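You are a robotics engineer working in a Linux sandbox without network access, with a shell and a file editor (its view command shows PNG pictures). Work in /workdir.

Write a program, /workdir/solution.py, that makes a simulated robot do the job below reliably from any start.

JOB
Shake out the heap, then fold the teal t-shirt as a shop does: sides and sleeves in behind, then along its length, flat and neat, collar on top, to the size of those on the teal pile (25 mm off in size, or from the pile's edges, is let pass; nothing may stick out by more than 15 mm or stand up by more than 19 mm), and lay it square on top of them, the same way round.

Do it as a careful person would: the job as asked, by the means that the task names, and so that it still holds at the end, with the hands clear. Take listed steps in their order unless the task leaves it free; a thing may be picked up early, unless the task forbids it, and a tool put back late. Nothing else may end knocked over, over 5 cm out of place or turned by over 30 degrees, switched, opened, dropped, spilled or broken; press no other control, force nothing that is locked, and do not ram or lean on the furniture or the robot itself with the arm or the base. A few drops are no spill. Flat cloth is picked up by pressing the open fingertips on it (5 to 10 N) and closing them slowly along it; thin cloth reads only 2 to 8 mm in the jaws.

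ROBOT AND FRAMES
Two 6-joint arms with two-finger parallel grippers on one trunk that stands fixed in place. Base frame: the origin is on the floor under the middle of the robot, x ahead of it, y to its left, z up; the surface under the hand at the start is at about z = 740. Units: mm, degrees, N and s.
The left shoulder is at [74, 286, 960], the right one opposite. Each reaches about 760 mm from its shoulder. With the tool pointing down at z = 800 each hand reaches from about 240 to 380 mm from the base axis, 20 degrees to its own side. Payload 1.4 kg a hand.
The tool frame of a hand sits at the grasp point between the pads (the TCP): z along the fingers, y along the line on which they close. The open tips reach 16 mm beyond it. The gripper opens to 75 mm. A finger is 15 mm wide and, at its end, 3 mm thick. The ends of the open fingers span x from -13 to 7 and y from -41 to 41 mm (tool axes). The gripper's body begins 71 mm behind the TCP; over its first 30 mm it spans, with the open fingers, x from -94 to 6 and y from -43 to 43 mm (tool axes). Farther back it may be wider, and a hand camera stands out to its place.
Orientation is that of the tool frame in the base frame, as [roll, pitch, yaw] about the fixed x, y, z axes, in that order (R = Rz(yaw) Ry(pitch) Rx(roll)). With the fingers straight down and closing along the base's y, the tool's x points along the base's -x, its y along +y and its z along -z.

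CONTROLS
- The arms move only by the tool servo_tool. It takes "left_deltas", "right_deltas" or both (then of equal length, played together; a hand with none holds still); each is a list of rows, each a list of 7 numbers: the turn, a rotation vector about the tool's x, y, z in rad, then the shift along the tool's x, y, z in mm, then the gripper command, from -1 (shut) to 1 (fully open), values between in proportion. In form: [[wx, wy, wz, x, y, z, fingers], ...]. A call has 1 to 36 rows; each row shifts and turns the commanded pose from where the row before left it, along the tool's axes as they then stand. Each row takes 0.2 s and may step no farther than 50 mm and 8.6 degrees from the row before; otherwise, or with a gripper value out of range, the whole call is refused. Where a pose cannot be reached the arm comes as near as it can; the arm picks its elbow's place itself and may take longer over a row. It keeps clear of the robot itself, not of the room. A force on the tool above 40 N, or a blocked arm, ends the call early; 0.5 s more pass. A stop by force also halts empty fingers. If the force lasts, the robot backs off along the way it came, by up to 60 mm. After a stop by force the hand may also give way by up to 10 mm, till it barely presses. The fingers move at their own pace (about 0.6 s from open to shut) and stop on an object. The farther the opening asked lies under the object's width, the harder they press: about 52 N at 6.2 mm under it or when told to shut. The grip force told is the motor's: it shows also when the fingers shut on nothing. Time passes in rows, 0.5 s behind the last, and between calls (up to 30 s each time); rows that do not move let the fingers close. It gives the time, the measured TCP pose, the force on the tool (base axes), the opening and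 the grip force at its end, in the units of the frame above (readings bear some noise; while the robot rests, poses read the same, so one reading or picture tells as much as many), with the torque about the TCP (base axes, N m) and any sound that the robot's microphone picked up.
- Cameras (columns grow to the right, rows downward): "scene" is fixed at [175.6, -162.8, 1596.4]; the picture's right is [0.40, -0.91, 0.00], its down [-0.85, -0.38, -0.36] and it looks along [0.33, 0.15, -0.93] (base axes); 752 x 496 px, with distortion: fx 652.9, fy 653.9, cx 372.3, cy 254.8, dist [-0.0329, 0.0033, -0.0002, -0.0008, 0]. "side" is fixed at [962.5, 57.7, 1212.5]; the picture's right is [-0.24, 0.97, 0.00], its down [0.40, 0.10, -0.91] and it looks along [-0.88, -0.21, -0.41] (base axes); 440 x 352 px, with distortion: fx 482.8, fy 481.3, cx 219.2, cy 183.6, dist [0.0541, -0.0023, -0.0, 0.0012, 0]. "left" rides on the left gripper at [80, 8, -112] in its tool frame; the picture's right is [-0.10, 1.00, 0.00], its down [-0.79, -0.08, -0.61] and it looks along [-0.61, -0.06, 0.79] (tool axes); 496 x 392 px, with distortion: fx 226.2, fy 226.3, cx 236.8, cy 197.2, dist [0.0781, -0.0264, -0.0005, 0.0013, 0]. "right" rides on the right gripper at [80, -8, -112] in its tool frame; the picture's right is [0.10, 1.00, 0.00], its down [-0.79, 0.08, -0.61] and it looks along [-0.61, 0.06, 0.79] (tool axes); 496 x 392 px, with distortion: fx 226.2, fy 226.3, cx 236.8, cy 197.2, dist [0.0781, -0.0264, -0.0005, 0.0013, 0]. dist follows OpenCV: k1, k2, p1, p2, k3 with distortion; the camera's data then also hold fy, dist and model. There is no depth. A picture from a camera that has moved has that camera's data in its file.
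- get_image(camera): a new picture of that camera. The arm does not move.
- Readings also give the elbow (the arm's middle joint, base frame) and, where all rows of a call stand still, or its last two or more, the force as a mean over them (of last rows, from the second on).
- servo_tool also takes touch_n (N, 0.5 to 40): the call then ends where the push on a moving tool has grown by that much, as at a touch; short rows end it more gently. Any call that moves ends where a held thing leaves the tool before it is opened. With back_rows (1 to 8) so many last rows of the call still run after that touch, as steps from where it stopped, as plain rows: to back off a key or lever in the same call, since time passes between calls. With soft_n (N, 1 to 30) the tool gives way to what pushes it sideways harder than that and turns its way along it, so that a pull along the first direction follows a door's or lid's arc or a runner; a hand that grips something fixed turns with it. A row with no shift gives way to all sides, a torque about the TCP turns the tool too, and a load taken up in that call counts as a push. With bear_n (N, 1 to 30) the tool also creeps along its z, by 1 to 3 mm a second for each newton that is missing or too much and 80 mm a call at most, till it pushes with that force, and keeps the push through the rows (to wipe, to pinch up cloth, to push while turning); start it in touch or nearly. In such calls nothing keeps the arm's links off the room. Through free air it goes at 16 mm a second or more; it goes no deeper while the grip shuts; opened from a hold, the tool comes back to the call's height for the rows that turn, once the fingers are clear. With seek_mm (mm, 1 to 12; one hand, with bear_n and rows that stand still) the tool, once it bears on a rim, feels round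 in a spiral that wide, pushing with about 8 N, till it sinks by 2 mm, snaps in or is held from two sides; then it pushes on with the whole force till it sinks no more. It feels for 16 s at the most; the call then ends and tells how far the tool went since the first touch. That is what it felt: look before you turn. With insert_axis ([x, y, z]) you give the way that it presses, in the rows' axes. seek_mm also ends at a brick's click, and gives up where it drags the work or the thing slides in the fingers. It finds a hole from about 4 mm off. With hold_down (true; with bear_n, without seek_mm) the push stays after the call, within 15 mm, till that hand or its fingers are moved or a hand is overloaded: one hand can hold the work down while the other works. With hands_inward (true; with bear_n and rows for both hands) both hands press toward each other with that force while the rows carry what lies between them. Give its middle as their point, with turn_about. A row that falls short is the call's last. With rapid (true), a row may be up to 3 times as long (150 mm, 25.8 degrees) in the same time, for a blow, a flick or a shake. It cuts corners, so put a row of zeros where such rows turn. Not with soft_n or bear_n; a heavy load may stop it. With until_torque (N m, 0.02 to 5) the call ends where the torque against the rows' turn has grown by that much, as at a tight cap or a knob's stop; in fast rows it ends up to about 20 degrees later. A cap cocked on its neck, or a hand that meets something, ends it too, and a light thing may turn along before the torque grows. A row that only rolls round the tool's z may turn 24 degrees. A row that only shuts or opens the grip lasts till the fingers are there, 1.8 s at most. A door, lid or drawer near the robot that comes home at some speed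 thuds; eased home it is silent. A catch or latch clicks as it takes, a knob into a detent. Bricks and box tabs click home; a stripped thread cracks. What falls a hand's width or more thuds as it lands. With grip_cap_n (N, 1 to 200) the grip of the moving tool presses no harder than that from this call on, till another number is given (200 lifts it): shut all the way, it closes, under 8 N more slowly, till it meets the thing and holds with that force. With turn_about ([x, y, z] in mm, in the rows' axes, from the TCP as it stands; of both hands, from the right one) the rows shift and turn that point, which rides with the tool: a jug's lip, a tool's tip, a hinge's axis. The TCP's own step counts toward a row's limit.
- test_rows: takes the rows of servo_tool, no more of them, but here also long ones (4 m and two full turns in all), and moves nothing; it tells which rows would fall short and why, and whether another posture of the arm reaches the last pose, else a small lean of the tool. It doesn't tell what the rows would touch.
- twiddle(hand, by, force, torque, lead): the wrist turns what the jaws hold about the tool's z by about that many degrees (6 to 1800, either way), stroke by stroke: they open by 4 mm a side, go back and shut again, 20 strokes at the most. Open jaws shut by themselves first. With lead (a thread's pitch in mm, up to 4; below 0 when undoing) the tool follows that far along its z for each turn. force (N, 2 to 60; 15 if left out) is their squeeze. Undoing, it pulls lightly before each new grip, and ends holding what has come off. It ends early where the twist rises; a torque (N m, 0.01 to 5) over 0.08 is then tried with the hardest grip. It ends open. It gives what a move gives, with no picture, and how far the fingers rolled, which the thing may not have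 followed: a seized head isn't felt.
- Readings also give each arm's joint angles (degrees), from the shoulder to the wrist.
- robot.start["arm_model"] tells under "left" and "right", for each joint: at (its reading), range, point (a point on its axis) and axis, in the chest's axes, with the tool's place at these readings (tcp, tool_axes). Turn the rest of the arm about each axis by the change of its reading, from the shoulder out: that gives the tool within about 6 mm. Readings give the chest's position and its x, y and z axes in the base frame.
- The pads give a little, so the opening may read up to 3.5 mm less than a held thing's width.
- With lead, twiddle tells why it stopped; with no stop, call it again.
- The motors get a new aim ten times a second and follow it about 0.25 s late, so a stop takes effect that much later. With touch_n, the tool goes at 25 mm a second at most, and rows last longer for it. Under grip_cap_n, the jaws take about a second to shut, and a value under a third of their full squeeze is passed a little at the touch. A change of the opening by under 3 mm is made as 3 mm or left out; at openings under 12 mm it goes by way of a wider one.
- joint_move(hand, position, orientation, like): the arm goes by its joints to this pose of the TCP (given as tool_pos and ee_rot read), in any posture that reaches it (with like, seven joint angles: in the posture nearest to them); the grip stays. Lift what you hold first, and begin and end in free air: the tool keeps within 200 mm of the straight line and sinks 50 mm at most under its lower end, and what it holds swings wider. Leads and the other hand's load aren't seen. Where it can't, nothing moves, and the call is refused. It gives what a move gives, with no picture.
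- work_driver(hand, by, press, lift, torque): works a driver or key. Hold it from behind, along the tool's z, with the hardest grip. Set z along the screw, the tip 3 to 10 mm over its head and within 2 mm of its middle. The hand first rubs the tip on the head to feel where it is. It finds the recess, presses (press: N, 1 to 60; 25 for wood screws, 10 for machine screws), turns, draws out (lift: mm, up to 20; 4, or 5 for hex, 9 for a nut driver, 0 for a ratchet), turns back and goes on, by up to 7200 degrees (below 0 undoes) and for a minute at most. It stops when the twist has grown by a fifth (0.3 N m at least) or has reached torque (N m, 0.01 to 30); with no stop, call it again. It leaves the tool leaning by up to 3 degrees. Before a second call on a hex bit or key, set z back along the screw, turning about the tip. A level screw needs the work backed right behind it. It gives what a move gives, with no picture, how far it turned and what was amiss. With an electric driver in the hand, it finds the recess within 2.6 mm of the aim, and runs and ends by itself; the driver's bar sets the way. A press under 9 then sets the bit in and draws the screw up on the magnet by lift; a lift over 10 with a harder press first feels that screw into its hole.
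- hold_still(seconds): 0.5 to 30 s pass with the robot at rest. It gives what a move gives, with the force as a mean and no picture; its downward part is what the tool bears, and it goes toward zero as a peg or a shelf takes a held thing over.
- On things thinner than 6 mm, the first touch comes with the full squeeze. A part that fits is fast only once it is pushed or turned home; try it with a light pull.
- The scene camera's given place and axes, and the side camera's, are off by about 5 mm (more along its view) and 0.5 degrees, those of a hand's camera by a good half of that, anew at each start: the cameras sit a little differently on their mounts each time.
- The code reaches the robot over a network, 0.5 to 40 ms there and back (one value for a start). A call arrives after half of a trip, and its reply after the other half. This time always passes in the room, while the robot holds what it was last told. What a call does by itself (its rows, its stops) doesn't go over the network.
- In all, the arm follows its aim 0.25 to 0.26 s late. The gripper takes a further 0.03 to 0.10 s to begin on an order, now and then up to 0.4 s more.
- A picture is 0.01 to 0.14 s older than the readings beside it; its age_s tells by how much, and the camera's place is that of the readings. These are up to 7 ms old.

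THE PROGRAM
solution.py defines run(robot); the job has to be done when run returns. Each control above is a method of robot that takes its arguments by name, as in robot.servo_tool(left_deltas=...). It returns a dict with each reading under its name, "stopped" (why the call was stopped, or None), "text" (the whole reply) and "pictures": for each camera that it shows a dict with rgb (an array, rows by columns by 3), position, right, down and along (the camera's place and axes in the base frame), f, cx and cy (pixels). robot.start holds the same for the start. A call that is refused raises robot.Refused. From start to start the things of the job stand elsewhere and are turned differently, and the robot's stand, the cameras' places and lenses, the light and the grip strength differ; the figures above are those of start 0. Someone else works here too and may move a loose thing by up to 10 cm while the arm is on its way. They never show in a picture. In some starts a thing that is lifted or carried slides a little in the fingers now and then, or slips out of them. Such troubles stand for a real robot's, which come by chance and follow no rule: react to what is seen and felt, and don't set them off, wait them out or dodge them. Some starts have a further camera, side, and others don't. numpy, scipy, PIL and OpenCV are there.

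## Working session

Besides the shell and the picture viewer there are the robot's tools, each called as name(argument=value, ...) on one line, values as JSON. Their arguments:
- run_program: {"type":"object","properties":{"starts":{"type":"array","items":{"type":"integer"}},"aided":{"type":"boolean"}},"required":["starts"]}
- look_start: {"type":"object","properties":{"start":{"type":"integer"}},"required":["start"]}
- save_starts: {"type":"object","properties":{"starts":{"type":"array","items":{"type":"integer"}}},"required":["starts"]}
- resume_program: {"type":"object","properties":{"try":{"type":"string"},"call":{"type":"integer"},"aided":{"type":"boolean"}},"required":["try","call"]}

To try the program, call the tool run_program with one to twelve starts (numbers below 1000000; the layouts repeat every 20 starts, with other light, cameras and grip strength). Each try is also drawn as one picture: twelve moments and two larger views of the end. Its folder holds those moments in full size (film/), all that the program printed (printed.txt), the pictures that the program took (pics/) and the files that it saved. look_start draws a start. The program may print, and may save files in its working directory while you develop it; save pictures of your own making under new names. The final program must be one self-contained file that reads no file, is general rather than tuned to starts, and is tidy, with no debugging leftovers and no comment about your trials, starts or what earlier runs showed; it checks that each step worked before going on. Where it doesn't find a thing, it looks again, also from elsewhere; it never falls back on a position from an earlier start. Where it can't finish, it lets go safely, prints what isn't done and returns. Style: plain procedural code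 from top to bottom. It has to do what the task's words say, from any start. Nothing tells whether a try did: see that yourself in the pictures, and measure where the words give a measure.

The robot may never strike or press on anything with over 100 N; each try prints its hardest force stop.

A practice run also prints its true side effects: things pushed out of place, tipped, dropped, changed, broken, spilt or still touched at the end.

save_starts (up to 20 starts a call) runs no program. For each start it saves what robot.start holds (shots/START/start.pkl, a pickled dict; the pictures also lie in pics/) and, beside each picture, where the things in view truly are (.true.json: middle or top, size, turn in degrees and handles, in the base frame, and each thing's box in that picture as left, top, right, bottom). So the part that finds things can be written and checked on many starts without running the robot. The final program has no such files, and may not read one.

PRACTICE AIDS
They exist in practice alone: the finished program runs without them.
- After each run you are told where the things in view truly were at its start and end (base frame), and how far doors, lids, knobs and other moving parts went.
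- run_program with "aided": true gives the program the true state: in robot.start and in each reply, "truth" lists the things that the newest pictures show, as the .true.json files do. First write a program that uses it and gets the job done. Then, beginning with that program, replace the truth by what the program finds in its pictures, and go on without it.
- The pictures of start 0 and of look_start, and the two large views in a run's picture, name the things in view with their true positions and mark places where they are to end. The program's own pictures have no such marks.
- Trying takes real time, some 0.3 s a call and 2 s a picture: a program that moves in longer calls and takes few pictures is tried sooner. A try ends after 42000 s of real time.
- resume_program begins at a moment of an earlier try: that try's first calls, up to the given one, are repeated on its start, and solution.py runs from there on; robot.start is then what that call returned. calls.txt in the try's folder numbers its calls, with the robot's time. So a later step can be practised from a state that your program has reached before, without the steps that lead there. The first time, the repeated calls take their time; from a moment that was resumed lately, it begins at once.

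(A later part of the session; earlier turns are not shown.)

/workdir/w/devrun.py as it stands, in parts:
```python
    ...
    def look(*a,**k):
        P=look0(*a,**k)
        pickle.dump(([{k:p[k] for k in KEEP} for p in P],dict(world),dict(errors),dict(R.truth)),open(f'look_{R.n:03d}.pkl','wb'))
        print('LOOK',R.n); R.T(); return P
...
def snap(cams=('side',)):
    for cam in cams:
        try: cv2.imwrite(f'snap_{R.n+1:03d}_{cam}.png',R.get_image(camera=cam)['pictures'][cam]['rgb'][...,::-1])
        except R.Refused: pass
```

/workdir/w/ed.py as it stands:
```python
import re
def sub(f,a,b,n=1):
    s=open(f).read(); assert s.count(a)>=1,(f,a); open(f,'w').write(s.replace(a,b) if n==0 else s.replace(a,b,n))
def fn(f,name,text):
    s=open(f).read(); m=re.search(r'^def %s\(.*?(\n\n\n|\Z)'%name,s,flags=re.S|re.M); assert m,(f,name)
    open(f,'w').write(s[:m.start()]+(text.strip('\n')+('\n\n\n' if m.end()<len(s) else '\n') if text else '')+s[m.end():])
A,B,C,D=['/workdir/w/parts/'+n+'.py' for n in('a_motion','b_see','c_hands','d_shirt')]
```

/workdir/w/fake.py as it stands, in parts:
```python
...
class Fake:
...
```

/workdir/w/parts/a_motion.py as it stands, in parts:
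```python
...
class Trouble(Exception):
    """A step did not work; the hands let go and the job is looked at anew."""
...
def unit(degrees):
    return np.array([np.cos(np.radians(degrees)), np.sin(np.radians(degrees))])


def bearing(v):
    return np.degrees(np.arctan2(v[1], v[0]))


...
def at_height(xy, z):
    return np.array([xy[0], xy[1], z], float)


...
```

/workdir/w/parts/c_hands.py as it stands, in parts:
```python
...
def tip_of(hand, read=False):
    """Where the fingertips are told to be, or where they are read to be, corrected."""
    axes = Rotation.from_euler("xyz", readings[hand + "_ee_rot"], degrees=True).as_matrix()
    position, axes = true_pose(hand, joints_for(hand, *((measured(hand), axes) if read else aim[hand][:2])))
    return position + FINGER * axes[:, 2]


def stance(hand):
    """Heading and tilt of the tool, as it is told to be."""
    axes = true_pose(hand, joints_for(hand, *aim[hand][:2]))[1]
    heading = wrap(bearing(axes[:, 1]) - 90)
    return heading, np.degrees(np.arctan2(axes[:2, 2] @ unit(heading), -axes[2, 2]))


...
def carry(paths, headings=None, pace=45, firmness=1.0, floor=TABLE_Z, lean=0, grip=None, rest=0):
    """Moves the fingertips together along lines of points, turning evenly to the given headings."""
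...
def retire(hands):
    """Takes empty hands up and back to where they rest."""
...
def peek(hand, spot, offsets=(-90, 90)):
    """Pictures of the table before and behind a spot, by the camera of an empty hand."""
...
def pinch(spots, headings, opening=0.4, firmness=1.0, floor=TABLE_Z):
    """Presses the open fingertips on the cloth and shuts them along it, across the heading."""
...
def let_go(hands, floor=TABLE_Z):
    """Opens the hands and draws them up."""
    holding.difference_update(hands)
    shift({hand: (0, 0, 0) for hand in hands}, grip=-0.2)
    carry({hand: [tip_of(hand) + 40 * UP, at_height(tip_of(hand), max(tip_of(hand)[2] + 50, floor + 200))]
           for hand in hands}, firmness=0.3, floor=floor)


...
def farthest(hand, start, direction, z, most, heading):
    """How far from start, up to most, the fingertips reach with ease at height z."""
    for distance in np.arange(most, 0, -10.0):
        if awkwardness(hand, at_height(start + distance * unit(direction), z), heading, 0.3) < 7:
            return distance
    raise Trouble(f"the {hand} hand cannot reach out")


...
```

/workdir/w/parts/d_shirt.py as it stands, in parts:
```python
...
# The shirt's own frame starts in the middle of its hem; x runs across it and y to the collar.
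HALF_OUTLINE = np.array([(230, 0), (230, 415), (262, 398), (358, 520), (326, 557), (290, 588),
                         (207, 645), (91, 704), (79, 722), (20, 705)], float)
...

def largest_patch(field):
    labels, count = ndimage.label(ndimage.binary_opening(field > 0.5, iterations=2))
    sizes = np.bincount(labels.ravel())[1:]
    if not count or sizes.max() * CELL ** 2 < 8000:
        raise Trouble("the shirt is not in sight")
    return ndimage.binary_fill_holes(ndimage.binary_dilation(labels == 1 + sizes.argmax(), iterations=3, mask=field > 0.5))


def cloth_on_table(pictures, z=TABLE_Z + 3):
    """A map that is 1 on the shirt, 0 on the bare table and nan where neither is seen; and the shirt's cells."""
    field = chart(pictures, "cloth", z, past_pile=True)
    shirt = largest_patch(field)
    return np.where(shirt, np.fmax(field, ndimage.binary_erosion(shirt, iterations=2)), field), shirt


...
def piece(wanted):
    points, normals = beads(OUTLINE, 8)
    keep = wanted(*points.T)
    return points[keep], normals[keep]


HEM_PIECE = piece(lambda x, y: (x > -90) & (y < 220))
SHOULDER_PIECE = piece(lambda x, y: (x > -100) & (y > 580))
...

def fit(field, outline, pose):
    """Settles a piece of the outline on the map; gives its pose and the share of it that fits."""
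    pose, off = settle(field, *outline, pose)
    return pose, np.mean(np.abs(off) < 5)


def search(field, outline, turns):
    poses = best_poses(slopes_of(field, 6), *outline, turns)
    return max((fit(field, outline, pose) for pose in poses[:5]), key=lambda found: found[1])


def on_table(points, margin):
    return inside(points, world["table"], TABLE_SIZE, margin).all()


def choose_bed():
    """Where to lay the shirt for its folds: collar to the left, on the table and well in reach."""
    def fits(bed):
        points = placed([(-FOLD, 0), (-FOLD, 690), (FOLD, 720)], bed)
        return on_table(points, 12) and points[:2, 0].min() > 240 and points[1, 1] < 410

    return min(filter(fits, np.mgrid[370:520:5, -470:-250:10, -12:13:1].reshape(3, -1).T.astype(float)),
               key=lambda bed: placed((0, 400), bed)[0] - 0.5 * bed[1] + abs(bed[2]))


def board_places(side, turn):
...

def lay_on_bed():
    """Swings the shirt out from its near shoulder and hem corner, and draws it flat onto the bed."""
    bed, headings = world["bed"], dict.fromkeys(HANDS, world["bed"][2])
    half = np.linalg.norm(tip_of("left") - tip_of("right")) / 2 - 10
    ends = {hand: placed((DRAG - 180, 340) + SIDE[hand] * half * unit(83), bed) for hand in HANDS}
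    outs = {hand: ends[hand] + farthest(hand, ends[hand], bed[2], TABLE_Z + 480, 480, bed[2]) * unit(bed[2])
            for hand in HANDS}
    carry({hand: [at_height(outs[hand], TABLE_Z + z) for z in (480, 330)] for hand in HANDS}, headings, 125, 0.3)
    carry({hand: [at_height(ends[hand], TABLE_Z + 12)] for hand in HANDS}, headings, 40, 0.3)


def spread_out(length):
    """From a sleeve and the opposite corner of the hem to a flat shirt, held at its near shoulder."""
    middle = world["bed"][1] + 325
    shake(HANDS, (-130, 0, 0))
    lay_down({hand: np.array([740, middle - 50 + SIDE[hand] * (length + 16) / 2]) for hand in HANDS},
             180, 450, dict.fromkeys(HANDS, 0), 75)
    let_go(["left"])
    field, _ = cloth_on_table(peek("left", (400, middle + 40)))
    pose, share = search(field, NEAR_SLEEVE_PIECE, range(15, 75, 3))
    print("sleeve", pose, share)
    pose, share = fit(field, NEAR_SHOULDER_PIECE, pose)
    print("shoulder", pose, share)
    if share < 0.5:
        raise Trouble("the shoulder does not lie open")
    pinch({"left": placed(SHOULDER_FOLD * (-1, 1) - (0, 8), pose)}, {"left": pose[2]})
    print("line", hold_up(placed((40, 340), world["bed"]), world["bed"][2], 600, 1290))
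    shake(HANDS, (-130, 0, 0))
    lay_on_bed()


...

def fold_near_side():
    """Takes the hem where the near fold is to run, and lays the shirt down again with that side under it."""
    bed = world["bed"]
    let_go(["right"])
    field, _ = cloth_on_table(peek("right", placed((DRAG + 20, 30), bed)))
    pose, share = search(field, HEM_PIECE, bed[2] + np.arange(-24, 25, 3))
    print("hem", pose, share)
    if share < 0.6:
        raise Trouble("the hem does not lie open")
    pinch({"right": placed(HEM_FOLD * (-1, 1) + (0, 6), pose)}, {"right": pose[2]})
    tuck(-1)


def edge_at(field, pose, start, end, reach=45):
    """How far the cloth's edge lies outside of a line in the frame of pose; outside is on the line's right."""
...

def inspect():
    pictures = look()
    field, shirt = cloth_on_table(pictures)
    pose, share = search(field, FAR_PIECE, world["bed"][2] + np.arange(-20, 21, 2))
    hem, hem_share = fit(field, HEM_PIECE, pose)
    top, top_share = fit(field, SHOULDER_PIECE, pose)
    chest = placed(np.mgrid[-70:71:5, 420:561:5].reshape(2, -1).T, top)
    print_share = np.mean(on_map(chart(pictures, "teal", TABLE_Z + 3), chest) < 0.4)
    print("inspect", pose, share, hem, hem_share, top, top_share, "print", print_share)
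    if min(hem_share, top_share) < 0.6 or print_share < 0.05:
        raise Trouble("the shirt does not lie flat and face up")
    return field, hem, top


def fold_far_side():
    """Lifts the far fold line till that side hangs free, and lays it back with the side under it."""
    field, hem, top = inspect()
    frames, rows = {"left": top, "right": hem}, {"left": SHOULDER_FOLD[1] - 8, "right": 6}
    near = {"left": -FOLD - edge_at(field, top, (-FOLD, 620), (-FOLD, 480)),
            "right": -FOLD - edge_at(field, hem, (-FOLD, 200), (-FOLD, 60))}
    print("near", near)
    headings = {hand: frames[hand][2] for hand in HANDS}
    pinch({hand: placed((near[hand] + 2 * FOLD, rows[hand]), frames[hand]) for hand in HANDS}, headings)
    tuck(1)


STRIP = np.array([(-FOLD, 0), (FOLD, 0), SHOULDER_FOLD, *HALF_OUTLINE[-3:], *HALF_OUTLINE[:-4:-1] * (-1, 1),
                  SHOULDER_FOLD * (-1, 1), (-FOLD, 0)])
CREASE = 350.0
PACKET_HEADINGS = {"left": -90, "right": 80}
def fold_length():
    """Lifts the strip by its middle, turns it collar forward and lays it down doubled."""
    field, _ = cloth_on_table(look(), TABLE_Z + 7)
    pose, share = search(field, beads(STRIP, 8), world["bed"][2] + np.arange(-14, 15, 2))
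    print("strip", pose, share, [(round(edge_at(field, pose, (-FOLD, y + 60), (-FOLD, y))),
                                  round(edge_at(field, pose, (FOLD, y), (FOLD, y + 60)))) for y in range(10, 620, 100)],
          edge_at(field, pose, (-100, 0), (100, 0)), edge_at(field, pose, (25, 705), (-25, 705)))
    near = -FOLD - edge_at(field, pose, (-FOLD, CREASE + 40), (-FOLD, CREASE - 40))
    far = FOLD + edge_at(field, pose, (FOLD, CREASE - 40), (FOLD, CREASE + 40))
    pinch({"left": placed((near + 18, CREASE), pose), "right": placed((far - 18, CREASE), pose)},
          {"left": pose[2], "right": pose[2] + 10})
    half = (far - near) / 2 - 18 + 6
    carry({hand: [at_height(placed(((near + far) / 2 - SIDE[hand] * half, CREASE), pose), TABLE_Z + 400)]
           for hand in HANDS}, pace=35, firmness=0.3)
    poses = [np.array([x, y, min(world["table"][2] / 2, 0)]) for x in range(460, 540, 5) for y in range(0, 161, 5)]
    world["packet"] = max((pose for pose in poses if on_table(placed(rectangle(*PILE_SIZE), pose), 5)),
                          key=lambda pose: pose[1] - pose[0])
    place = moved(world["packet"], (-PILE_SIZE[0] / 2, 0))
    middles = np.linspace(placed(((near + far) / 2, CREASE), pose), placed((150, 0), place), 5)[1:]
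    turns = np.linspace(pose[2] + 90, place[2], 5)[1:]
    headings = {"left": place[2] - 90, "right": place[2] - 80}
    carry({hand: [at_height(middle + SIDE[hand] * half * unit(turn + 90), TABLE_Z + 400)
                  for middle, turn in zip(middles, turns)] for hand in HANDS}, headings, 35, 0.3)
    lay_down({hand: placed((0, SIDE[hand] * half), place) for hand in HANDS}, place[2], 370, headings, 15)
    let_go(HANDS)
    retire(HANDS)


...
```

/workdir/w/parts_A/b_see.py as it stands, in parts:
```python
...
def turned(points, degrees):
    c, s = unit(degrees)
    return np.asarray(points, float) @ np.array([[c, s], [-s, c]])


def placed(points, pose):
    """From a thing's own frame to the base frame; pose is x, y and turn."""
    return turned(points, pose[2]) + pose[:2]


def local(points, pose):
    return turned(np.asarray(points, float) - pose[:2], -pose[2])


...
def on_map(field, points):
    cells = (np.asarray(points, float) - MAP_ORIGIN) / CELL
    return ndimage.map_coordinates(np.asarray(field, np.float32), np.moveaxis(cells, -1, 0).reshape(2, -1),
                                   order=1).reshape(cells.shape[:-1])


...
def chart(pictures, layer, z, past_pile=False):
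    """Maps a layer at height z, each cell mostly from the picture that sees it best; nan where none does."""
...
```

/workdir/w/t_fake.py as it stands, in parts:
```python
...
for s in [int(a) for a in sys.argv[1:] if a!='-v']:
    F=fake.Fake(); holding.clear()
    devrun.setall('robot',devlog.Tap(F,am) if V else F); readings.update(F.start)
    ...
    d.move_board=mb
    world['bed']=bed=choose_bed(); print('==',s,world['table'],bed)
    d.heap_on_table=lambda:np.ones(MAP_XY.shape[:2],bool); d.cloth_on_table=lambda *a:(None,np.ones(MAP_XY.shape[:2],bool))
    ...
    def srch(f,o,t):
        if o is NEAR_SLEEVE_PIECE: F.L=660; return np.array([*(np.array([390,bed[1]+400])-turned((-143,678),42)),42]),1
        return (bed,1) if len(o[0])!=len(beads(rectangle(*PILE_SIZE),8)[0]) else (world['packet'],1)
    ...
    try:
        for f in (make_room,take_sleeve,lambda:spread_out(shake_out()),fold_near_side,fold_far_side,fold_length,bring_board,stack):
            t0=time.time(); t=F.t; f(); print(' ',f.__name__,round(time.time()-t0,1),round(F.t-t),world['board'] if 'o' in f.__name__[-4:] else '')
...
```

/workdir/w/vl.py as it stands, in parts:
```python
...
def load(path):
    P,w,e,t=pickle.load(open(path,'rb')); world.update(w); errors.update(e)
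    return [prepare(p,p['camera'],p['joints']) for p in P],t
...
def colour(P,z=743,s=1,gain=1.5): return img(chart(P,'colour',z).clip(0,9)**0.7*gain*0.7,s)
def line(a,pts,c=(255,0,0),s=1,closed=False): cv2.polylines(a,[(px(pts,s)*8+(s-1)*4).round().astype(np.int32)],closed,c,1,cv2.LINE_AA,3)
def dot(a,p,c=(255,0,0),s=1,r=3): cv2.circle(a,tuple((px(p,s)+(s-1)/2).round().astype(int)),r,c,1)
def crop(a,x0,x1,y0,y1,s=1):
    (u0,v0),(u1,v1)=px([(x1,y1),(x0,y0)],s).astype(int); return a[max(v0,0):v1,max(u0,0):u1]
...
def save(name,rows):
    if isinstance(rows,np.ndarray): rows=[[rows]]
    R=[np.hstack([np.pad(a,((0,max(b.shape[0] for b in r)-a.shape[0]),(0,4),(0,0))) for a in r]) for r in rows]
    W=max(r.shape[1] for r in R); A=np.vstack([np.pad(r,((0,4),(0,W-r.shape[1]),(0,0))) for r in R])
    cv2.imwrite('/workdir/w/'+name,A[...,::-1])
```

View /workdir/w/o.png

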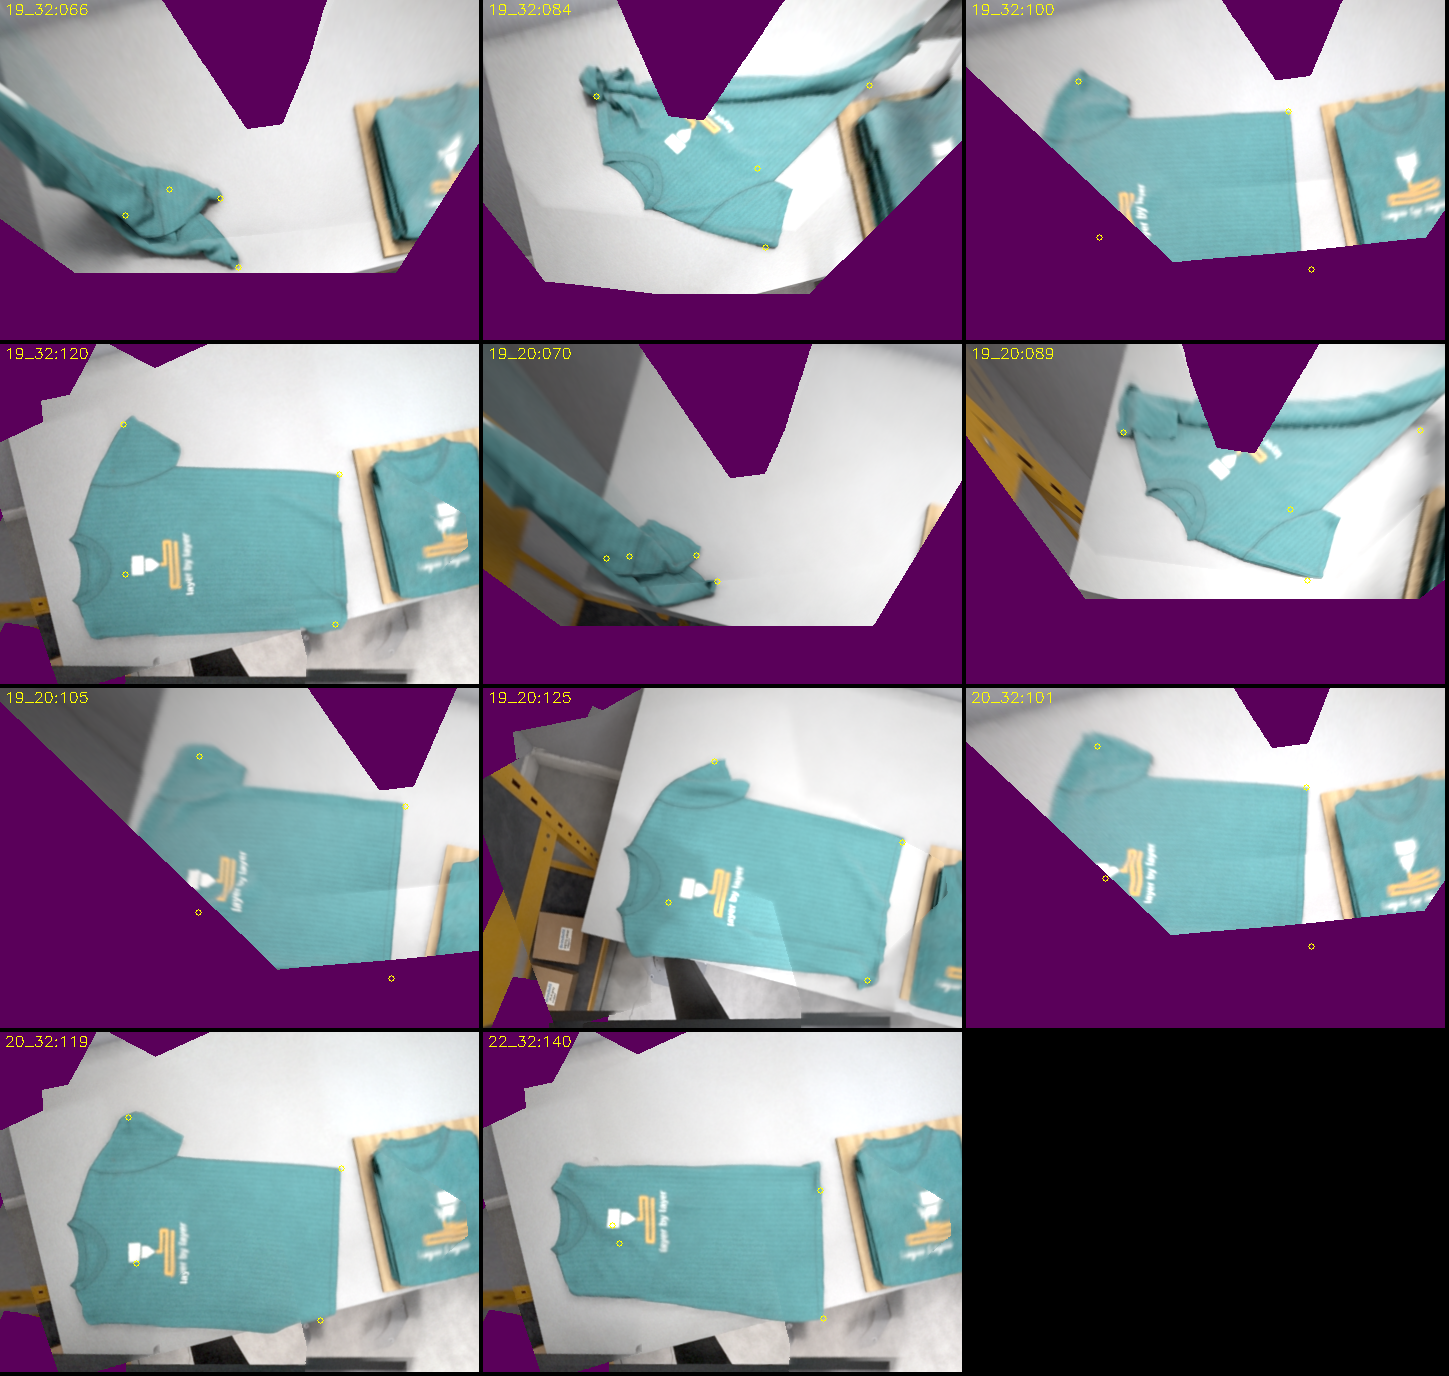

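```bash
cd /workdir/w && cat > v5.py <<'E'
from vl import *
ims=[]
for f in ['019_start32/look_120','020_start32/look_119','019_start20/look_125','022_start32/look_140']:
    P,t=load(f'/workdir/runs/{f}.pkl'); field,sh=cloth_on_table(P,745)
    c=max(cv2.findContours((np.nan_to_num(field)*ndimage.binary_dilation(sh,iterations=2)>0.5).astype(np.uint8),cv2.RETR_EXTERNAL,cv2.CHAIN_APPROX_NONE)[0],key=len)
    poly=MAP_ORIGIN+CELL*cv2.approxPolyDP(c,1.3,True)[:,0,::-1]
    pose,share=search(field,FAR_PIECE,np.arange(-20,21,2))
    print(f,pose,share); print(local(poly,pose).round().astype(int).tolist())
    s=t['teal t-shirt']; print(local(np.array(s['own_corners'])[:,:2],pose).round().tolist(),local(np.array(s['neck'][:2]),pose))
    m=colour(P,745,2,1.3); line(m,placed(OUTLINE,pose),s=2); ims.append(crop(m,150,800,-350,500,2))
print({k:v for k,v in s.items()}); print(t['pile'])
save('o.png',[ims[:2],ims[2:]])
E
python3 v5.py
```

```text
019_start32/look_120 [ 399.9 -268.2   -1.8] 0.42592592592592593
[[-195, 637], [-205, 625], [-204, 607], [-199, 592], [-197, 547], [-188, 495], [-192, 447], [-166, 128], [-158, 106], [-173, 83], [-172, 58], [-158, 8], [-140, -4], [-57, -1], [102, 19], [114, 27], [219, 28], [228, 80], [231, 148], [229, 431], [237, 436], [259, 427], [284, 430], [332, 509], [341, 534], [351, 542], [348, 554], [314, 581], [233, 623], [182, 644], [56, 678], [41, 690], [14, 674], [-28, 663], [-81, 664], [-111, 680], [-131, 662]]
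[[-152.0, 23.0], [223.0, 24.0], [332.0, 569.0], [-43.0, 552.0]] [-37.8 663.4]
020_start32/look_119 [ 383.6 -243.7   -3.2] 0.5740740740740741
[[-136, -1], [224, 6], [229, 89], [232, 407], [239, 415], [269, 404], [287, 405], [336, 506], [335, 533], [316, 562], [270, 580], [182, 632], [67, 661], [49, 675], [23, 656], [-19, 644], [-67, 644], [-105, 656], [-115, 646], [-125, 645], [-151, 629], [-183, 622], [-195, 611], [-188, 532], [-189, 449], [-193, 434], [-188, 296], [-192, 151], [-161, 90], [-166, 77]]
[[-156.0, 32.0], [228.0, 2.0], [325.0, 540.0], [-38.0, 499.0]] [-27.4 645.2]
019_start20/look_125 [ 357.  -402.   -13.3] 0.5
[[-140, -13], [-107, -10], [-85, -18], [-47, -17], [-6, -4], [10, -6], [39, 1], [50, -4], [72, 4], [198, 3], [214, -1], [223, 4], [230, 51], [229, 403], [237, 413], [266, 409], [272, 426], [266, 451], [310, 484], [299, 510], [227, 595], [193, 618], [64, 654], [37, 671], [8, 651], [-40, 640], [-79, 641], [-114, 656], [-137, 635], [-192, 617], [-216, 591], [-186, 428], [-163, 202], [-142, 61], [-146, 45], [-166, 22], [-153, -3]]
[[-142.0, 6.0], [213.0, 0.0], [302.0, 504.0], [-67.0, 537.0]] [-34.9 642.3]
022_start32/look_140 [ 391.5 -251.     1.2] 0.5432098765432098
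[[-151, 4], [-17, -1], [231, 4], [232, 24], [222, 49], [229, 136], [231, 236], [227, 284], [235, 429], [234, 601], [244, 623], [240, 644], [225, 646], [188, 670], [178, 670], [165, 660], [137, 653], [92, 652], [48, 663], [30, 675], [15, 663], [-45, 647], [-81, 628], [-86, 615], [-94, 466], [-102, 446], [-108, 381], [-128, 296], [-131, 244], [-162, 97], [-163, 49], [-156, 9]]
[[-155.0, 2.0], [164.0, 2.0], [87.0, 523.0], [42.0, 507.0]] [104.3 653.9]
{'name': 'teal t-shirt', 'centre': [448.0, 106.0, 746.0], 'corners': [[290.0, 363.0, 749.0], [236.0, -252.0, 739.0], [623.0, -235.0, 752.0], [620.0, 383.0, 753.0]], 'top_z': 765.0, 'own_corners': [[236.0, -252.0, 739.0], [555.0, -246.0, 741.0], [467.0, 274.0, 741.0], [423.0, 257.0, 741.0]], 'lies_open': 0.66, 'neck': [482.0, 405.0, 742.0]}
{'name': 'folded teal t-shirt', 'centre': [515.0, -474.0, 777.0], 'size': [286.0, 372.0, 20.0], 'yaw': -78.0, 'tilt': 0, 'foot_top_z': [768.0, 787.0]}
```

View /workdir/w/o.png

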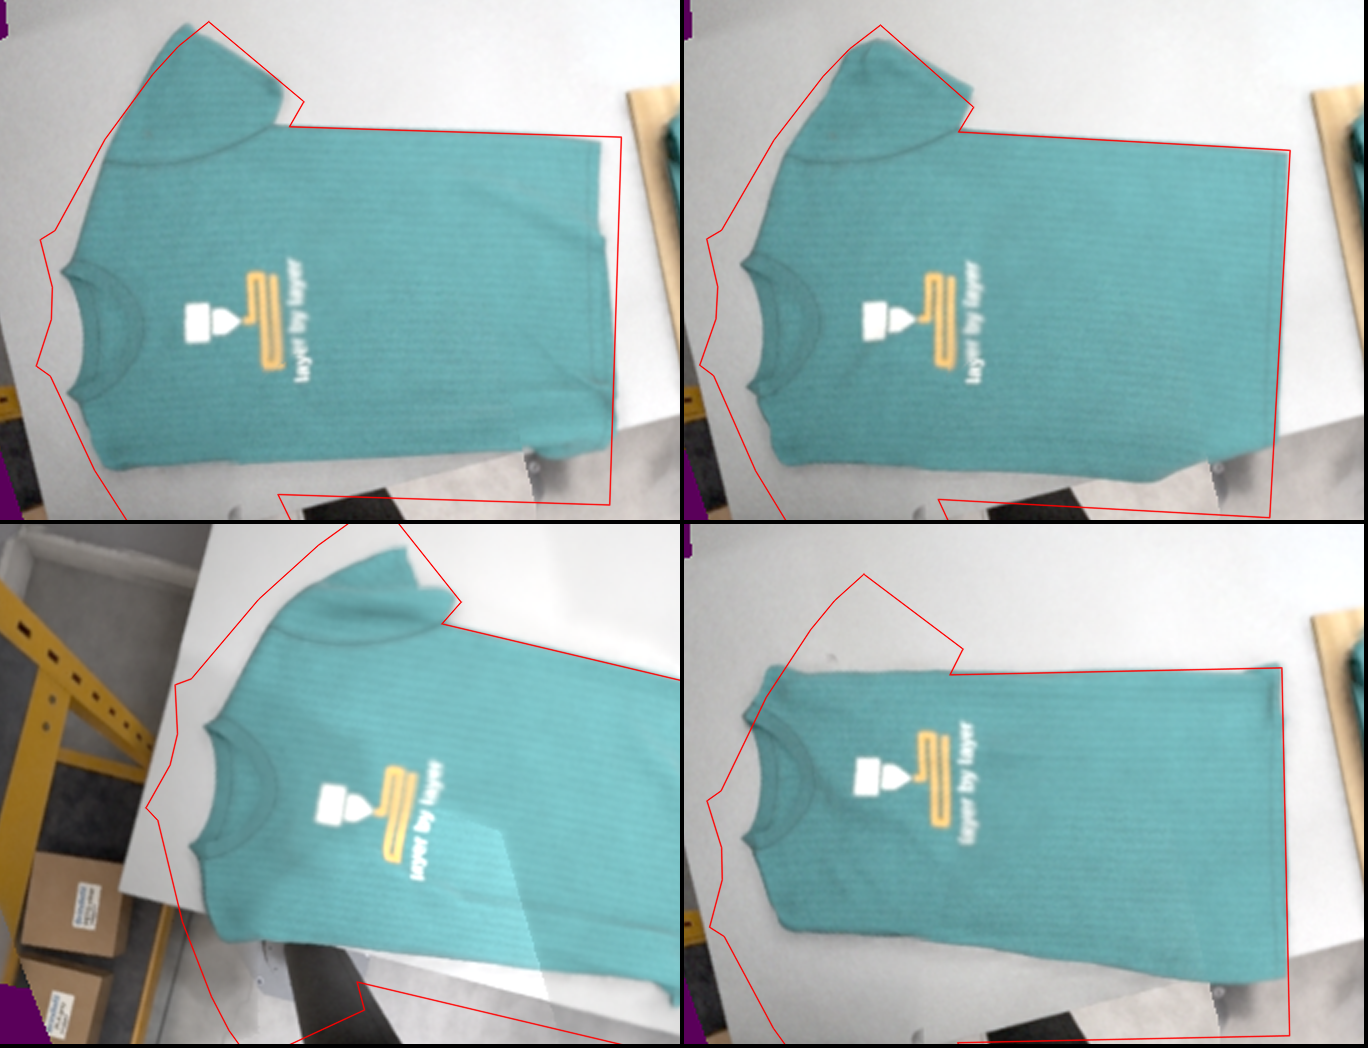

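```bash
cd /workdir/w && cat > v6.py <<'E'
import glob,re,numpy as np,itertools,collections
N='H0 H1 S2 S3 N'.split(); D=collections.defaultdict(list)
for f in sorted(glob.glob('/workdir/runs/*/log.txt')+glob.glob('/workdir/runs/*/printed.txt')):
    s=f.split('/')[-2]
    for l in set(open(f)):
        m=re.search(r'T (\[\[.*?\]\]) neck (\[.*?\])',l)
        if m:
            p=np.array(eval(m[1])+[eval(m[2])],float); D[s].append([np.linalg.norm(p[i]-p[j]) for i,j in itertools.combinations(range(5),2)])
print(' '*16,[N[i]+N[j] for i,j in itertools.combinations(range(5),2)])
for s,d in D.items():
    if len(d)>6: print(s,len(d),np.max(d,0).round())
E
python3 v6.py; python3 - <<'E'
import json,glob
print({tuple(t['size']) for f in glob.glob('/workdir/shots/*/pics/*.true.json') for t in (lambda j:j if isinstance(j,list) else j.get('things',[]))(json.load(open(f))) if t['name'].startswith('folded')})
E
```

```text
                 ['H0H1', 'H0S2', 'H0S3', 'H0N', 'H1S2', 'H1S3', 'H1N', 'S2S3', 'S2N', 'S3N']
006_start13 11 [394. 757. 198. 511. 557. 218. 263. 670. 325. 367.]
006_start23 11 [449. 738. 516. 442. 515. 748. 469. 691. 387. 359.]
006_start31 11 [404. 725. 499. 662. 501. 210. 283. 688. 382. 373.]
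006_start63 11 [388. 726. 496. 648. 505. 224. 290. 687. 378. 377.]
006_start73 11 [394. 717. 495. 645. 508. 211. 276. 687. 381. 370.]
007_start3 16 [395. 799. 553. 647. 553. 710. 634. 709. 383. 375.]
007_start71 12 [221. 260. 338. 421. 183. 134. 278. 256. 226. 233.]
019_start20 28 [431. 759. 551. 678. 554. 609. 696. 654. 383. 379.]
019_start32 27 [417. 750. 565. 683. 556. 593. 691. 656. 382. 382.]
020_start32 10 [400. 743. 542. 684. 547. 566. 692. 367. 376. 178.]
021_start32 8 [385. 582. 541. 703. 567. 550. 677.  77. 147. 220.]
{(286.0, 372.0, 20.0)}
```

```bash
cd /workdir/w && cat > e1.py <<'E'
from ed import *
s=open(D).read()
a=s.index('HALF_OUTLINE = '); b=s.index('def largest_patch')
s=s[:a]+'''HALF_OUTLINE = np.array([(231, 0), (238, 395), (278, 380), (368, 492), (338, 528), (213, 607),
                         (93, 657), (78, 673), (50, 658), (20, 652)], float)
OUTLINE = np.vstack([HALF_OUTLINE, HALF_OUTLINE[::-1] * (-1, 1), HALF_OUTLINE[:1]])
FOLD = PILE_SIZE[1] / 2
DRAG = 60.0   # how far the shirt is drawn along as its near side goes under it
# Where the hands take the shoulder and the hem for a side fold: the fold rolls out beyond them.
GRIPS = {"left": np.array([118.0, 638.0]), "right": np.array([84.0, 6.0])}


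'''+s[b:]
a=s.index('HEM_PIECE = '); b=s.index('def fit(')
s=s[:a]+'''HEM_PIECE = piece(lambda x, y: (x > -90) & (y < 180))
NECK_PIECE = piece(lambda x, y: (np.abs(x) < 125) & (y > 580))
FAR_SHOULDER_PIECE = piece(lambda x, y: (x > -110) & (y > 590))
NEAR_SHOULDER_PIECE = piece(lambda x, y: (x < 100) & (y > 590))
NEAR_SLEEVE_PIECE = piece(lambda x, y: (x < 90) & (y > 330))


'''+s[b:]
s=s.replace('''SHOULDER_FOLD, *HALF_OUTLINE[-3:], *HALF_OUTLINE[:-4:-1] * (-1, 1),
                  SHOULDER_FOLD * (-1, 1), (-FOLD, 0)])
CREASE = 350.0''','''(FOLD, 636), *OUTLINE[6:14], (-FOLD, 636), (-FOLD, 0)])
CREASE = 292.0''')
open(D,'w').write(s)
E
python3 e1.py; cat > v5.py <<'E'
from vl import *
ims=[]
for f in ['019_start32/look_120','020_start32/look_119','019_start20/look_125','022_start32/look_140','019_start32/look_084','019_start20/look_089']:
    P,t=load(f'/workdir/runs/{f}.pkl'); field,sh=cloth_on_table(P,745); m=colour(P,745,1,1.3)
    if f[-3]=='0':
        p0,s0=search(field,NEAR_SLEEVE_PIECE,range(15,75,3)); p1,s1=fit(field,NEAR_SHOULDER_PIECE,p0); pcs=NEAR_SLEEVE_PIECE,NEAR_SHOULDER_PIECE
        print(search(field,NEAR_SHOULDER_PIECE,range(15,75,3)))
    else:
        p0,s0=search(field,HEM_PIECE,range(-24,25,3)); p1,s1=search(field,FAR_SHOULDER_PIECE,range(-24,25,3)); pcs=HEM_PIECE,FAR_SHOULDER_PIECE
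    p2,s2=fit(field,NECK_PIECE,p1)
    print(f,p0,round(s0,2),p1,round(s1,2),p2,round(s2,2),local(np.array(t['teal t-shirt']['neck'][:2]),p2))
    for pc,p,c in zip(pcs,(p0,p1),((255,0,0),(0,0,255))):
        for q in placed(pc[0],p): dot(m,q,c,1,0)
    ims.append(crop(m,150,900,-450,550,1))
save('o.png',[ims[:3],ims[3:]])
E
python3 v5.py
```

```text
019_start32/look_120 [ 412.  -262.1    4.8] 0.69 [ 438.7 -252.3    4.6] 0.96 [ 421.1 -253.3    3.1] 0.94 [ -2.8 650.4]
020_start32/look_119 [ 381.3 -244.8   -2.2] 1.0 [ 440.6 -247.3    4. ] 0.94 [ 430.2 -247.8    3.2] 0.86 [ -2.4 650.9]
019_start20/look_125 [ 354.5 -403.3  -12.8] 0.82 [ 393.8 -414.2   -6.6] 1.0 [ 383.2 -413.4   -7.6] 0.97 [  2.  650.4]
022_start32/look_140 [ 387.3 -251.4    1.7] 0.95 [ 495.2 -246.5    0.9] 0.67 [ 491.  -246.4    0.5] 0.89 [ -3.  651.5]
(array([ 948.1, -240.7,   43.7]), 1.0)
019_start32/look_084 [ 944.5 -246.6   43.5] 0.87 [ 948.  -240.9   43.6] 1.0 [ 940.7 -248.5   42.8] 1.0 [  0.5 650.5]
(array([ 977.6, -397.2,   43. ]), 0.9583333333333334)
019_start20/look_089 [ 975.7 -404.2   43.3] 0.71 [ 978.3 -396.3   43.1] 0.96 [ 972.3 -402.3   42.4] 0.94 [ -6. 657.]
```

```bash
cd /workdir/w && cat > e1.py <<'E'
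from ed import *
fn(D,'choose_bed','''
def choose_bed():
    """Where to lay the shirt for its folds: collar to the left, on the table and well in reach."""
    def fits(bed):
        points = placed([(-FOLD, 0), (-FOLD, 640), (FOLD, 680)], bed)
        return on_table(points, 25) and points[:2, 0].min() > 255 and points[1, 1] < 385

    return min(filter(fits, np.mgrid[380:540:5, -470:-220:10, -12:13:1].reshape(3, -1).T.astype(float)),
               key=lambda bed: abs(placed((0, 320), bed)[0] - 430) - 0.5 * bed[1] + 2 * abs(bed[2]))
''')
fn(D,'lay_on_bed','''
def lay_on_bed():
    """Swings the shirt out from its near shoulder and hem corner, and draws it flat onto the bed."""
    bed, headings = world["bed"], dict.fromkeys(HANDS, world["bed"][2])
    half = np.linalg.norm(tip_of("left") - tip_of("right")) / 2 - 10
    ends = {hand: placed((DRAG - 168, 325) + SIDE[hand] * half * unit(81), bed) for hand in HANDS}
    outs = {hand: ends[hand] + farthest(hand, ends[hand], bed[2], TABLE_Z + 480, 480, bed[2]) * unit(bed[2])
            for hand in HANDS}
    carry({hand: [at_height(outs[hand], TABLE_Z + z) for z in (480, 330)] for hand in HANDS}, headings, 125, 0.3)
    carry({hand: [at_height(ends[hand], TABLE_Z + 12)] for hand in HANDS}, headings, 40, 0.3)
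''')
sub(D,'''    pose, share = search(field, NEAR_SLEEVE_PIECE, range(15, 75, 3))
    print("sleeve", pose, share)
    pose, share = fit(field, NEAR_SHOULDER_PIECE, pose)
''','''    pose, share = search(field, NEAR_SHOULDER_PIECE, range(15, 75, 3))
''')
sub(D,'NEAR_SLEEVE_PIECE = piece(lambda x, y: (x < 90) & (y > 330))\n','')
sub(D,'''    if share < 0.5:
        raise Trouble("the shoulder''','''    if share < 0.7:
        raise Trouble("the shoulder''')
sub(D,'SHOULDER_FOLD * (-1, 1) - (0, 8)','GRIPS["left"] * (-1, 1)')
sub(D,'placed((40, 340), world["bed"]), world["bed"][2], 600','placed((20, 325), world["bed"]), world["bed"][2], 580')
fn(D,'tuck','''
def tuck(side, ends):
    """Lifts the fold line between the hands till the side beyond it hangs free, and lays the shirt over that."""
    turn = bearing(ends["left"] - ends["right"]) - 90
    middle, half = (ends["left"] + ends["right"]) / 2, gap() / 2 + 8

    def path(*steps):
        return {hand: [at_height(middle + turned((-side * inward, half * SIDE[hand]), turn), TABLE_Z + z)
                       for inward, z in steps] for hand in HANDS}

    rise = path((130, 165), (215, 255))
    carry({hand: [at_height(tip_of(hand, read=True), TABLE_Z + 50), *rise[hand]] for hand in HANDS},
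          dict.fromkeys(HANDS, turn), 45, 3, lean=-30 * side)
    devrun.snap()
    carry(path((170, 200), (75, 115), (20, 50), (0, 10)), dict.fromkeys(HANDS, turn), 35, 3, lean=-30 * side)
    print("tuck", ends, [tip_of(hand, read=True) for hand in HANDS], [stance(hand) for hand in HANDS])
    devrun.snap()
    let_go(HANDS)
    retire(HANDS)
''')
fn(D,'fold_near_side','''
def fold_near_side():
    """Takes the hem where the near fold is to run, and lays the shirt down again with that side under it."""
    bed = world["bed"]
    let_go(["right"])
    field, _ = cloth_on_table(peek("right", placed((DRAG + 20, 30), bed)))
    pose, share = search(field, HEM_PIECE, bed[2] + np.arange(-24, 25, 3))
    print("hem", pose, share)
    if share < 0.6:
        raise Trouble("the hem does not lie open")
    pinch({"right": placed(GRIPS["right"] * (-1, 1), pose)}, {"right": pose[2]})
    tuck(-1, {hand: placed(GRIPS[hand] * (-1, 1), bed) for hand in HANDS})
''')
fn(D,'inspect','''
def inspect():
    pictures = look()
    field, shirt = cloth_on_table(pictures)
    hem, hem_share = search(field, HEM_PIECE, world["bed"][2] + np.arange(-21, 22, 3))
    top, top_share = search(field, FAR_SHOULDER_PIECE, world["bed"][2] + np.arange(-21, 22, 3))
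    chest = placed(np.mgrid[-70:71:5, 380:531:5].reshape(2, -1).T, top)
    print_share = np.mean(on_map(chart(pictures, "teal", TABLE_Z + 3), chest) < 0.4)
    print("inspect", hem, hem_share, top, top_share, "print", print_share)
    if min(hem_share, top_share) < 0.6 or print_share < 0.05:
        raise Trouble("the shirt does not lie flat and face up")
    return field, hem, top
''')
fn(D,'fold_far_side','''
def fold_far_side():
    """Lifts the far fold line till that side hangs free, and lays it back with the side under it."""
    field, hem, top = inspect()
    frames = {"left": top, "right": hem}
    wide = {"left": edge_at(field, top, (-FOLD, 600), (-FOLD, 480)), "right": edge_at(field, hem, (-FOLD, 160), (-FOLD, 40))}
    print("near fold too wide by", wide)
    spots = {hand: placed(GRIPS[hand] - (np.clip(wide[hand], -12, 12), 0), frames[hand]) for hand in HANDS}
    pinch(spots, {hand: frames[hand][2] for hand in HANDS})
    tuck(1, {hand: spots[hand] + 15 * unit(hem[2]) for hand in HANDS})
''')
sub(D,'edge_at(field, pose, (25, 705), (-25, 705))','edge_at(field, pose, (25, 652), (-25, 652))')
sub(D,'for y in range(10, 620, 100)]','for y in range(10, 600, 110)]')
sub(D,'''        if side == 0''','''x''') if 0 else None
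s=open('t_fake.py').read()
s=s.replace("F=fake.Fake(); holding.clear()","holding.clear(); F=fake.Fake()").replace("o is NEAR_SLEEVE_PIECE: F.L=660","o is NEAR_SHOULDER_PIECE: F.L=620").replace("(-143,678)","(-143,638)")
open('t_fake.py','w').write(s)
E
python3 e1.py; python3 t_fake.py 20 21 22 24 25 27 29 32 33 34 38 39 2>&1 | grep -v '^  [a-z<]' | cut -c1-200
```

```text
== 20 [ 554.4 -423.   -14.6] [ 405. -410.   -7.]
diagonal 769.5873557422208
shoulder [ 923.2 -388.4   42. ] 1
line 619.3498338185304
hem [ 405. -410.   -7.] 1
tuck {'left': array([365.6, 237.6]), 'right': array([ 322.4, -393.8])} [array([365.1, 231.5, 749.9]), array([ 322.7, -387.4,  750.1])] [(-3.920600591499806, 30.00000000000001), (-3.920600591499806, 30
near fold too wide by {'left': 0, 'right': 0}
tuck {'left': array([614.8, 207. ]), 'right': array([ 504. , -416.1])} [array([613.5, 199.9, 750. ]), array([ 505.1, -408.9,  750. ])] [(-10.079399408500194, 18.0), (-10.079399408500194, -3.0000000000
strip [ 405. -410.   -7.] 1 [(0, 0), (0, 0), (0, 0), (0, 0), (0, 0), (0, 0)] 0 0
board goal [ 436.  -215.1   -7.3] True True
packet [500.  130.   -7.3] 1 [0, 0, 0, 0]
== 21 [ 539.6 -382.8   -7.8] [ 430. -390.    0.]
diagonal 767.7949832865726
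shoulder [ 923.2 -368.4   42. ] 1
line 618.0167567573101
hem [ 430. -390.    0.] 1
tuck {'left': array([312., 248.]), 'right': array([ 346., -384.])} [array([312.1, 239. , 750.2]), array([ 345.2, -376.3,  749.6])] [(3.079399408500194, 26.99999999999998), (3.079399408500194, 29.99999
near fold too wide by {'left': 0, 'right': 0}
tuck {'left': array([563., 248.]), 'right': array([ 529., -384.])} [array([562.5, 240.1, 750. ]), array([ 529.2, -376.6,  750. ])] [(-3.079399408500194, 5.999999999999994), (-3.079399408500194, -2.999
strip [ 430. -390.    0.] 1 [(0, 0), (0, 0), (0, 0), (0, 0), (0, 0), (0, 0)] 0 0
board goal [ 412.3 -190.9   -3.9] True True
packet [460.  160.   -3.9] 1 [0, 0, 0, 0]
== 22 [ 549.4 -372.7   -3.8] [ 430. -380.    0.]
diagonal 761.8053927847407
shoulder [ 923.2 -358.4   42. ] 1
line 615.987904315583
hem [ 430. -380.    0.] 1
tuck {'left': array([312., 258.]), 'right': array([ 346., -374.])} [array([312. , 248.3, 750.1]), array([ 345.5, -365.1,  749.8])] [(3.079399408500194, 24.000000000000004), (3.079399408500194, 30.0000
near fold too wide by {'left': 0, 'right': 0}
tuck {'left': array([563., 258.]), 'right': array([ 529., -374.])} [array([562.3, 249.1, 749.9]), array([ 529.6, -365.4,  750.1])] [(-3.079399408500194, 5.999999999999925), (-3.079399408500194, -5.999
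strip [ 430. -380.    0.] 1 [(0, 0), (0, 0), (0, 0), (0, 0), (0, 0), (0, 0)] 0 0
board goal [ 442.2 -191.8   -1.9] True True
packet [460.  160.   -1.9] 1 [0, 0, 0, 0]
== 24 [ 535.8 -423.8  -12. ] [ 420. -420.   -2.]
diagonal 768.8991686451881
shoulder [ 923.2 -398.4   42. ] 1
line 620.1171689438809
hem [ 420. -420.   -2.] 1
tuck {'left': array([324.3, 221.7]), 'right': array([ 336.3, -411.1])} [array([324.4, 216.4, 749.9]), array([ 336. , -405.4,  750. ])] [(1.0793994085001941, 26.999999999999993), (1.0793994085001941, 3
near fold too wide by {'left': 0, 'right': 0}
tuck {'left': array([575.2, 213. ]), 'right': array([ 519.1, -417.5])} [array([574.6, 206.6, 749.9]), array([ 519.6, -411. ,  750.1])] [(-5.079399408500194, 9.00000000000003), (-5.079399408500194, 6.9
strip [ 420. -420.   -2.] 1 [(0, 0), (0, 0), (0, 0), (0, 0), (0, 0), (0, 0)] 0 0
board goal [ 381.9 -212.5   -6. ] True True
packet [460. 135.  -6.] 1 [0, 0, 0, 0]
== 25 [ 524.2 -399.2   -9. ] [ 430. -410.    0.]
diagonal 769.5505479088446
shoulder [ 923.2 -388.4   42. ] 1
line 623.2199394513657
hem [ 430. -410.    0.] 1
tuck {'left': array([312., 228.]), 'right': array([ 346., -404.])} [array([312.4, 228.4, 749.8]), array([ 346.1, -402.7,  750.4])] [(3.079399408500194, 24.000000000000004), (3.079399408500194, 29.9999
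near fold too wide by {'left': 0, 'right': 0}
tuck {'left': array([563., 228.]), 'right': array([ 529., -404.])} [array([562.8, 224.2, 749.9]), array([ 529.3, -399.4,  750.1])] [(-3.079399408500194, 6.976691524819044e-15), (-3.079399408500194, 3.
strip [ 430. -410.    0.] 1 [(0, 0), (0, 0), (0, 0), (0, 0), (0, 0), (0, 0)] 0 0
board goal [ 420.1 -189.4   -4.5] True True
packet [460.  155.   -4.5] 1 [0, 0, 0, 0]
== 27 [ 521.7 -416.4  -12. ] [ 430. -420.    0.]
diagonal 764.8212790036883
shoulder [ 923.2 -398.4   42. ] 1
line 617.2239806953876
hem [ 430. -420.    0.] 1
tuck {'left': array([312., 218.]), 'right': array([ 346., -414.])} [array([312.3, 207.5, 750.3]), array([ 344.9, -405.2,  749.5])] [(3.079399408500194, 27.000000000000014), (3.079399408500194, 29.9999
near fold too wide by {'left': 0, 'right': 0}
tuck {'left': array([563., 218.]), 'right': array([ 529., -414.])} [array([562.4, 208.9, 749.9]), array([ 529.3, -405.7,  750. ])] [(-3.079399408500194, 6.000000000000003), (-3.079399408500194, -2.999
strip [ 430. -420.    0.] 1 [(0, 0), (0, 0), (0, 0), (0, 0), (0, 0), (0, 0)] 0 0
board goal [ 419.  -201.9   -6. ] True True
packet [460. 140.  -6.] 1 [0, 0, 0, 0]
== 29 [ 536.8 -385.    -7.5] [ 430. -390.    0.]
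diagonal 766.2989766242575
shoulder [ 923.2 -368.4   42. ] 1
line 615.5165368515025
hem [ 430. -390.    0.] 1
tuck {'left': array([312., 248.]), 'right': array([ 346., -384.])} [array([311.9, 237.7, 750.2]), array([ 345.2, -375.3,  749.5])] [(3.079399408500194, 27.00000000000002), (3.079399408500194, 29.99999
near fold too wide by {'left': 0, 'right': 0}
tuck {'left': array([563., 248.]), 'right': array([ 529., -384.])} [array([562.5, 239.4, 750.1]), array([ 529.2, -376.1,  750. ])] [(-3.079399408500194, 8.999999999999936), (-3.079399408500194, -2.999
strip [ 430. -390.    0.] 1 [(0, 0), (0, 0), (0, 0), (0, 0), (0, 0), (0, 0)] 0 0
board goal [ 434.6 -190.6   -3.7] True True
packet [460.  160.   -3.7] 1 [0, 0, 0, 0]
== 32 [ 648.3 -148.8   14.1] [ 440. -250.    2.]
diagonal 765.551704616323
shoulder [ 923.2 -228.4   42. ] 1
line 614.2744441738378
hem [ 440. -250.    2.] 1
tuck {'left': array([299.8, 383.5]), 'right': array([ 355.8, -246.9])} [array([299.9, 372.5, 749.7]), array([ 354.6, -233.6,  750.2])] [(5.079399408500194, 17.999999999999975), (5.079399408500194, 30.
near fold too wide by {'left': 0, 'right': 0}
tuck {'left': array([550.7, 392.3]), 'right': array([ 538.7, -240.5])} [array([550.2, 382.8, 750. ]), array([ 539. , -230.2,  750.1])] [(-1.0793994085001941, 2.9999999999999796), (-1.0793994085001941,
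strip [ 440. -250.    2.] 1 [(0, 0), (0, 0), (0, 0), (0, 0), (0, 0), (0, 0)] 0 0
board goal [ 479.3 -192.2    0. ] True True
packet [460 160   0] 1 [0, 0, 0, 0]
== 33 [ 645.7 -194.3    9.8] [ 430. -260.    0.]
diagonal 769.3610384716202
shoulder [ 923.2 -238.4   42. ] 1
line 620.3243171420024
hem [ 430. -260.    0.] 1
tuck {'left': array([312., 378.]), 'right': array([ 346., -254.])} [array([312.2, 371.4, 750. ]), array([ 345.9, -248.2,  750. ])] [(3.079399408500194, 27.00000000000002), (3.079399408500194, 29.99999
near fold too wide by {'left': 0, 'right': 0}
tuck {'left': array([563., 378.]), 'right': array([ 529., -254.])} [array([562.6, 371.2, 750. ]), array([ 529.4, -247.5,  750. ])] [(-3.0793994085001657, 8.999999999999915), (-3.079399408500194, -2.99
strip [ 430. -260.    0.] 1 [(0, 0), (0, 0), (0, 0), (0, 0), (0, 0), (0, 0)] 0 0
board goal [ 460.4 -192.6    0. ] True True
packet [460 160   0] 1 [0, 0, 0, 0]
== 34 [ 650.3 -170.8   12.3] [ 430. -260.    0.]
diagonal 769.3383404643646
shoulder [ 923.2 -238.4   42. ] 1
line 619.71358953811
hem [ 430. -260.    0.] 1
tuck {'left': array([312., 378.]), 'right': array([ 346., -254.])} [array([312.5, 370.8, 750.2]), array([ 345.8, -246.9,  750. ])] [(3.079399408500194, 27.00000000000001), (3.079399408500194, 30.00000
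near fold too wide by {'left': 0, 'right': 0}
tuck {'left': array([563., 378.]), 'right': array([ 529., -254.])} [array([562.7, 370.4, 750. ]), array([ 529.5, -246.4,  750. ])] [(-3.079399408500194, 8.999999999999995), (-3.079399408500194, -2.999
strip [ 430. -260.    0.] 1 [(0, 0), (0, 0), (0, 0), (0, 0), (0, 0), (0, 0)] 0 0
board goal [ 461.  -190.3    0. ] True True
packet [460 160   0] 1 [0, 0, 0, 0]
== 38 [ 637.7 -214.6   10. ] [ 430. -260.    0.]
diagonal 768.0611465212164
shoulder [ 923.2 -238.4   42. ] 1
line 621.0546196461185
hem [ 430. -260.    0.] 1
tuck {'left': array([312., 378.]), 'right': array([ 346., -254.])} [array([312.5, 373.2, 750.4]), array([ 346.2, -251.3,  749.8])] [(3.079399408500194, 27.00000000000002), (3.079399408500194, 26.99999
near fold too wide by {'left': 0, 'right': 0}
tuck {'left': array([563., 378.]), 'right': array([ 529., -254.])} [array([562.8, 370.9, 749.9]), array([ 529.4, -247.7,  750. ])] [(-3.079399408500194, 9.000000000000007), (-3.079399408500194, -8.999
strip [ 430. -260.    0.] 1 [(0, 0), (0, 0), (0, 0), (0, 0), (0, 0), (0, 0)] 0 0
board goal [ 438.5 -192.6    0. ] True True
packet [460 160   0] 1 [0, 0, 0, 0]
== 39 [ 664.4 -174.6   11.9] [ 445. -250.    3.]
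diagonal 769.5843460309961
shoulder [ 923.2 -228.4   42. ] 1
line 622.1570154424143
hem [ 445. -250.    3.] 1
tuck {'left': array([293.8, 381. ]), 'right': array([ 360.8, -248.4])} [array([294.5, 375.2, 750.2]), array([ 360.6, -243.2,  749.9])] [(11.079399408500194, 15.000000000000014), (6.079399408500194, 29
near fold too wide by {'left': 0, 'right': 0}
tuck {'left': array([544.4, 394.1]), 'right': array([ 543.6, -238.8])} [array([544.5, 387.8, 750. ]), array([ 543.7, -232.7,  749.9])] [(-0.07939940850019411, 2.9999999999999734), (-0.0793994085001941
strip [ 445. -250.    3.] 1 [(0, 0), (0, 0), (0, 0), (0, 0), (0, 0), (0, 0)] 0 0
board goal [ 478.1 -193.     0. ] True True
packet [460 160   0] 1 [0, 0, 0, 0]
```

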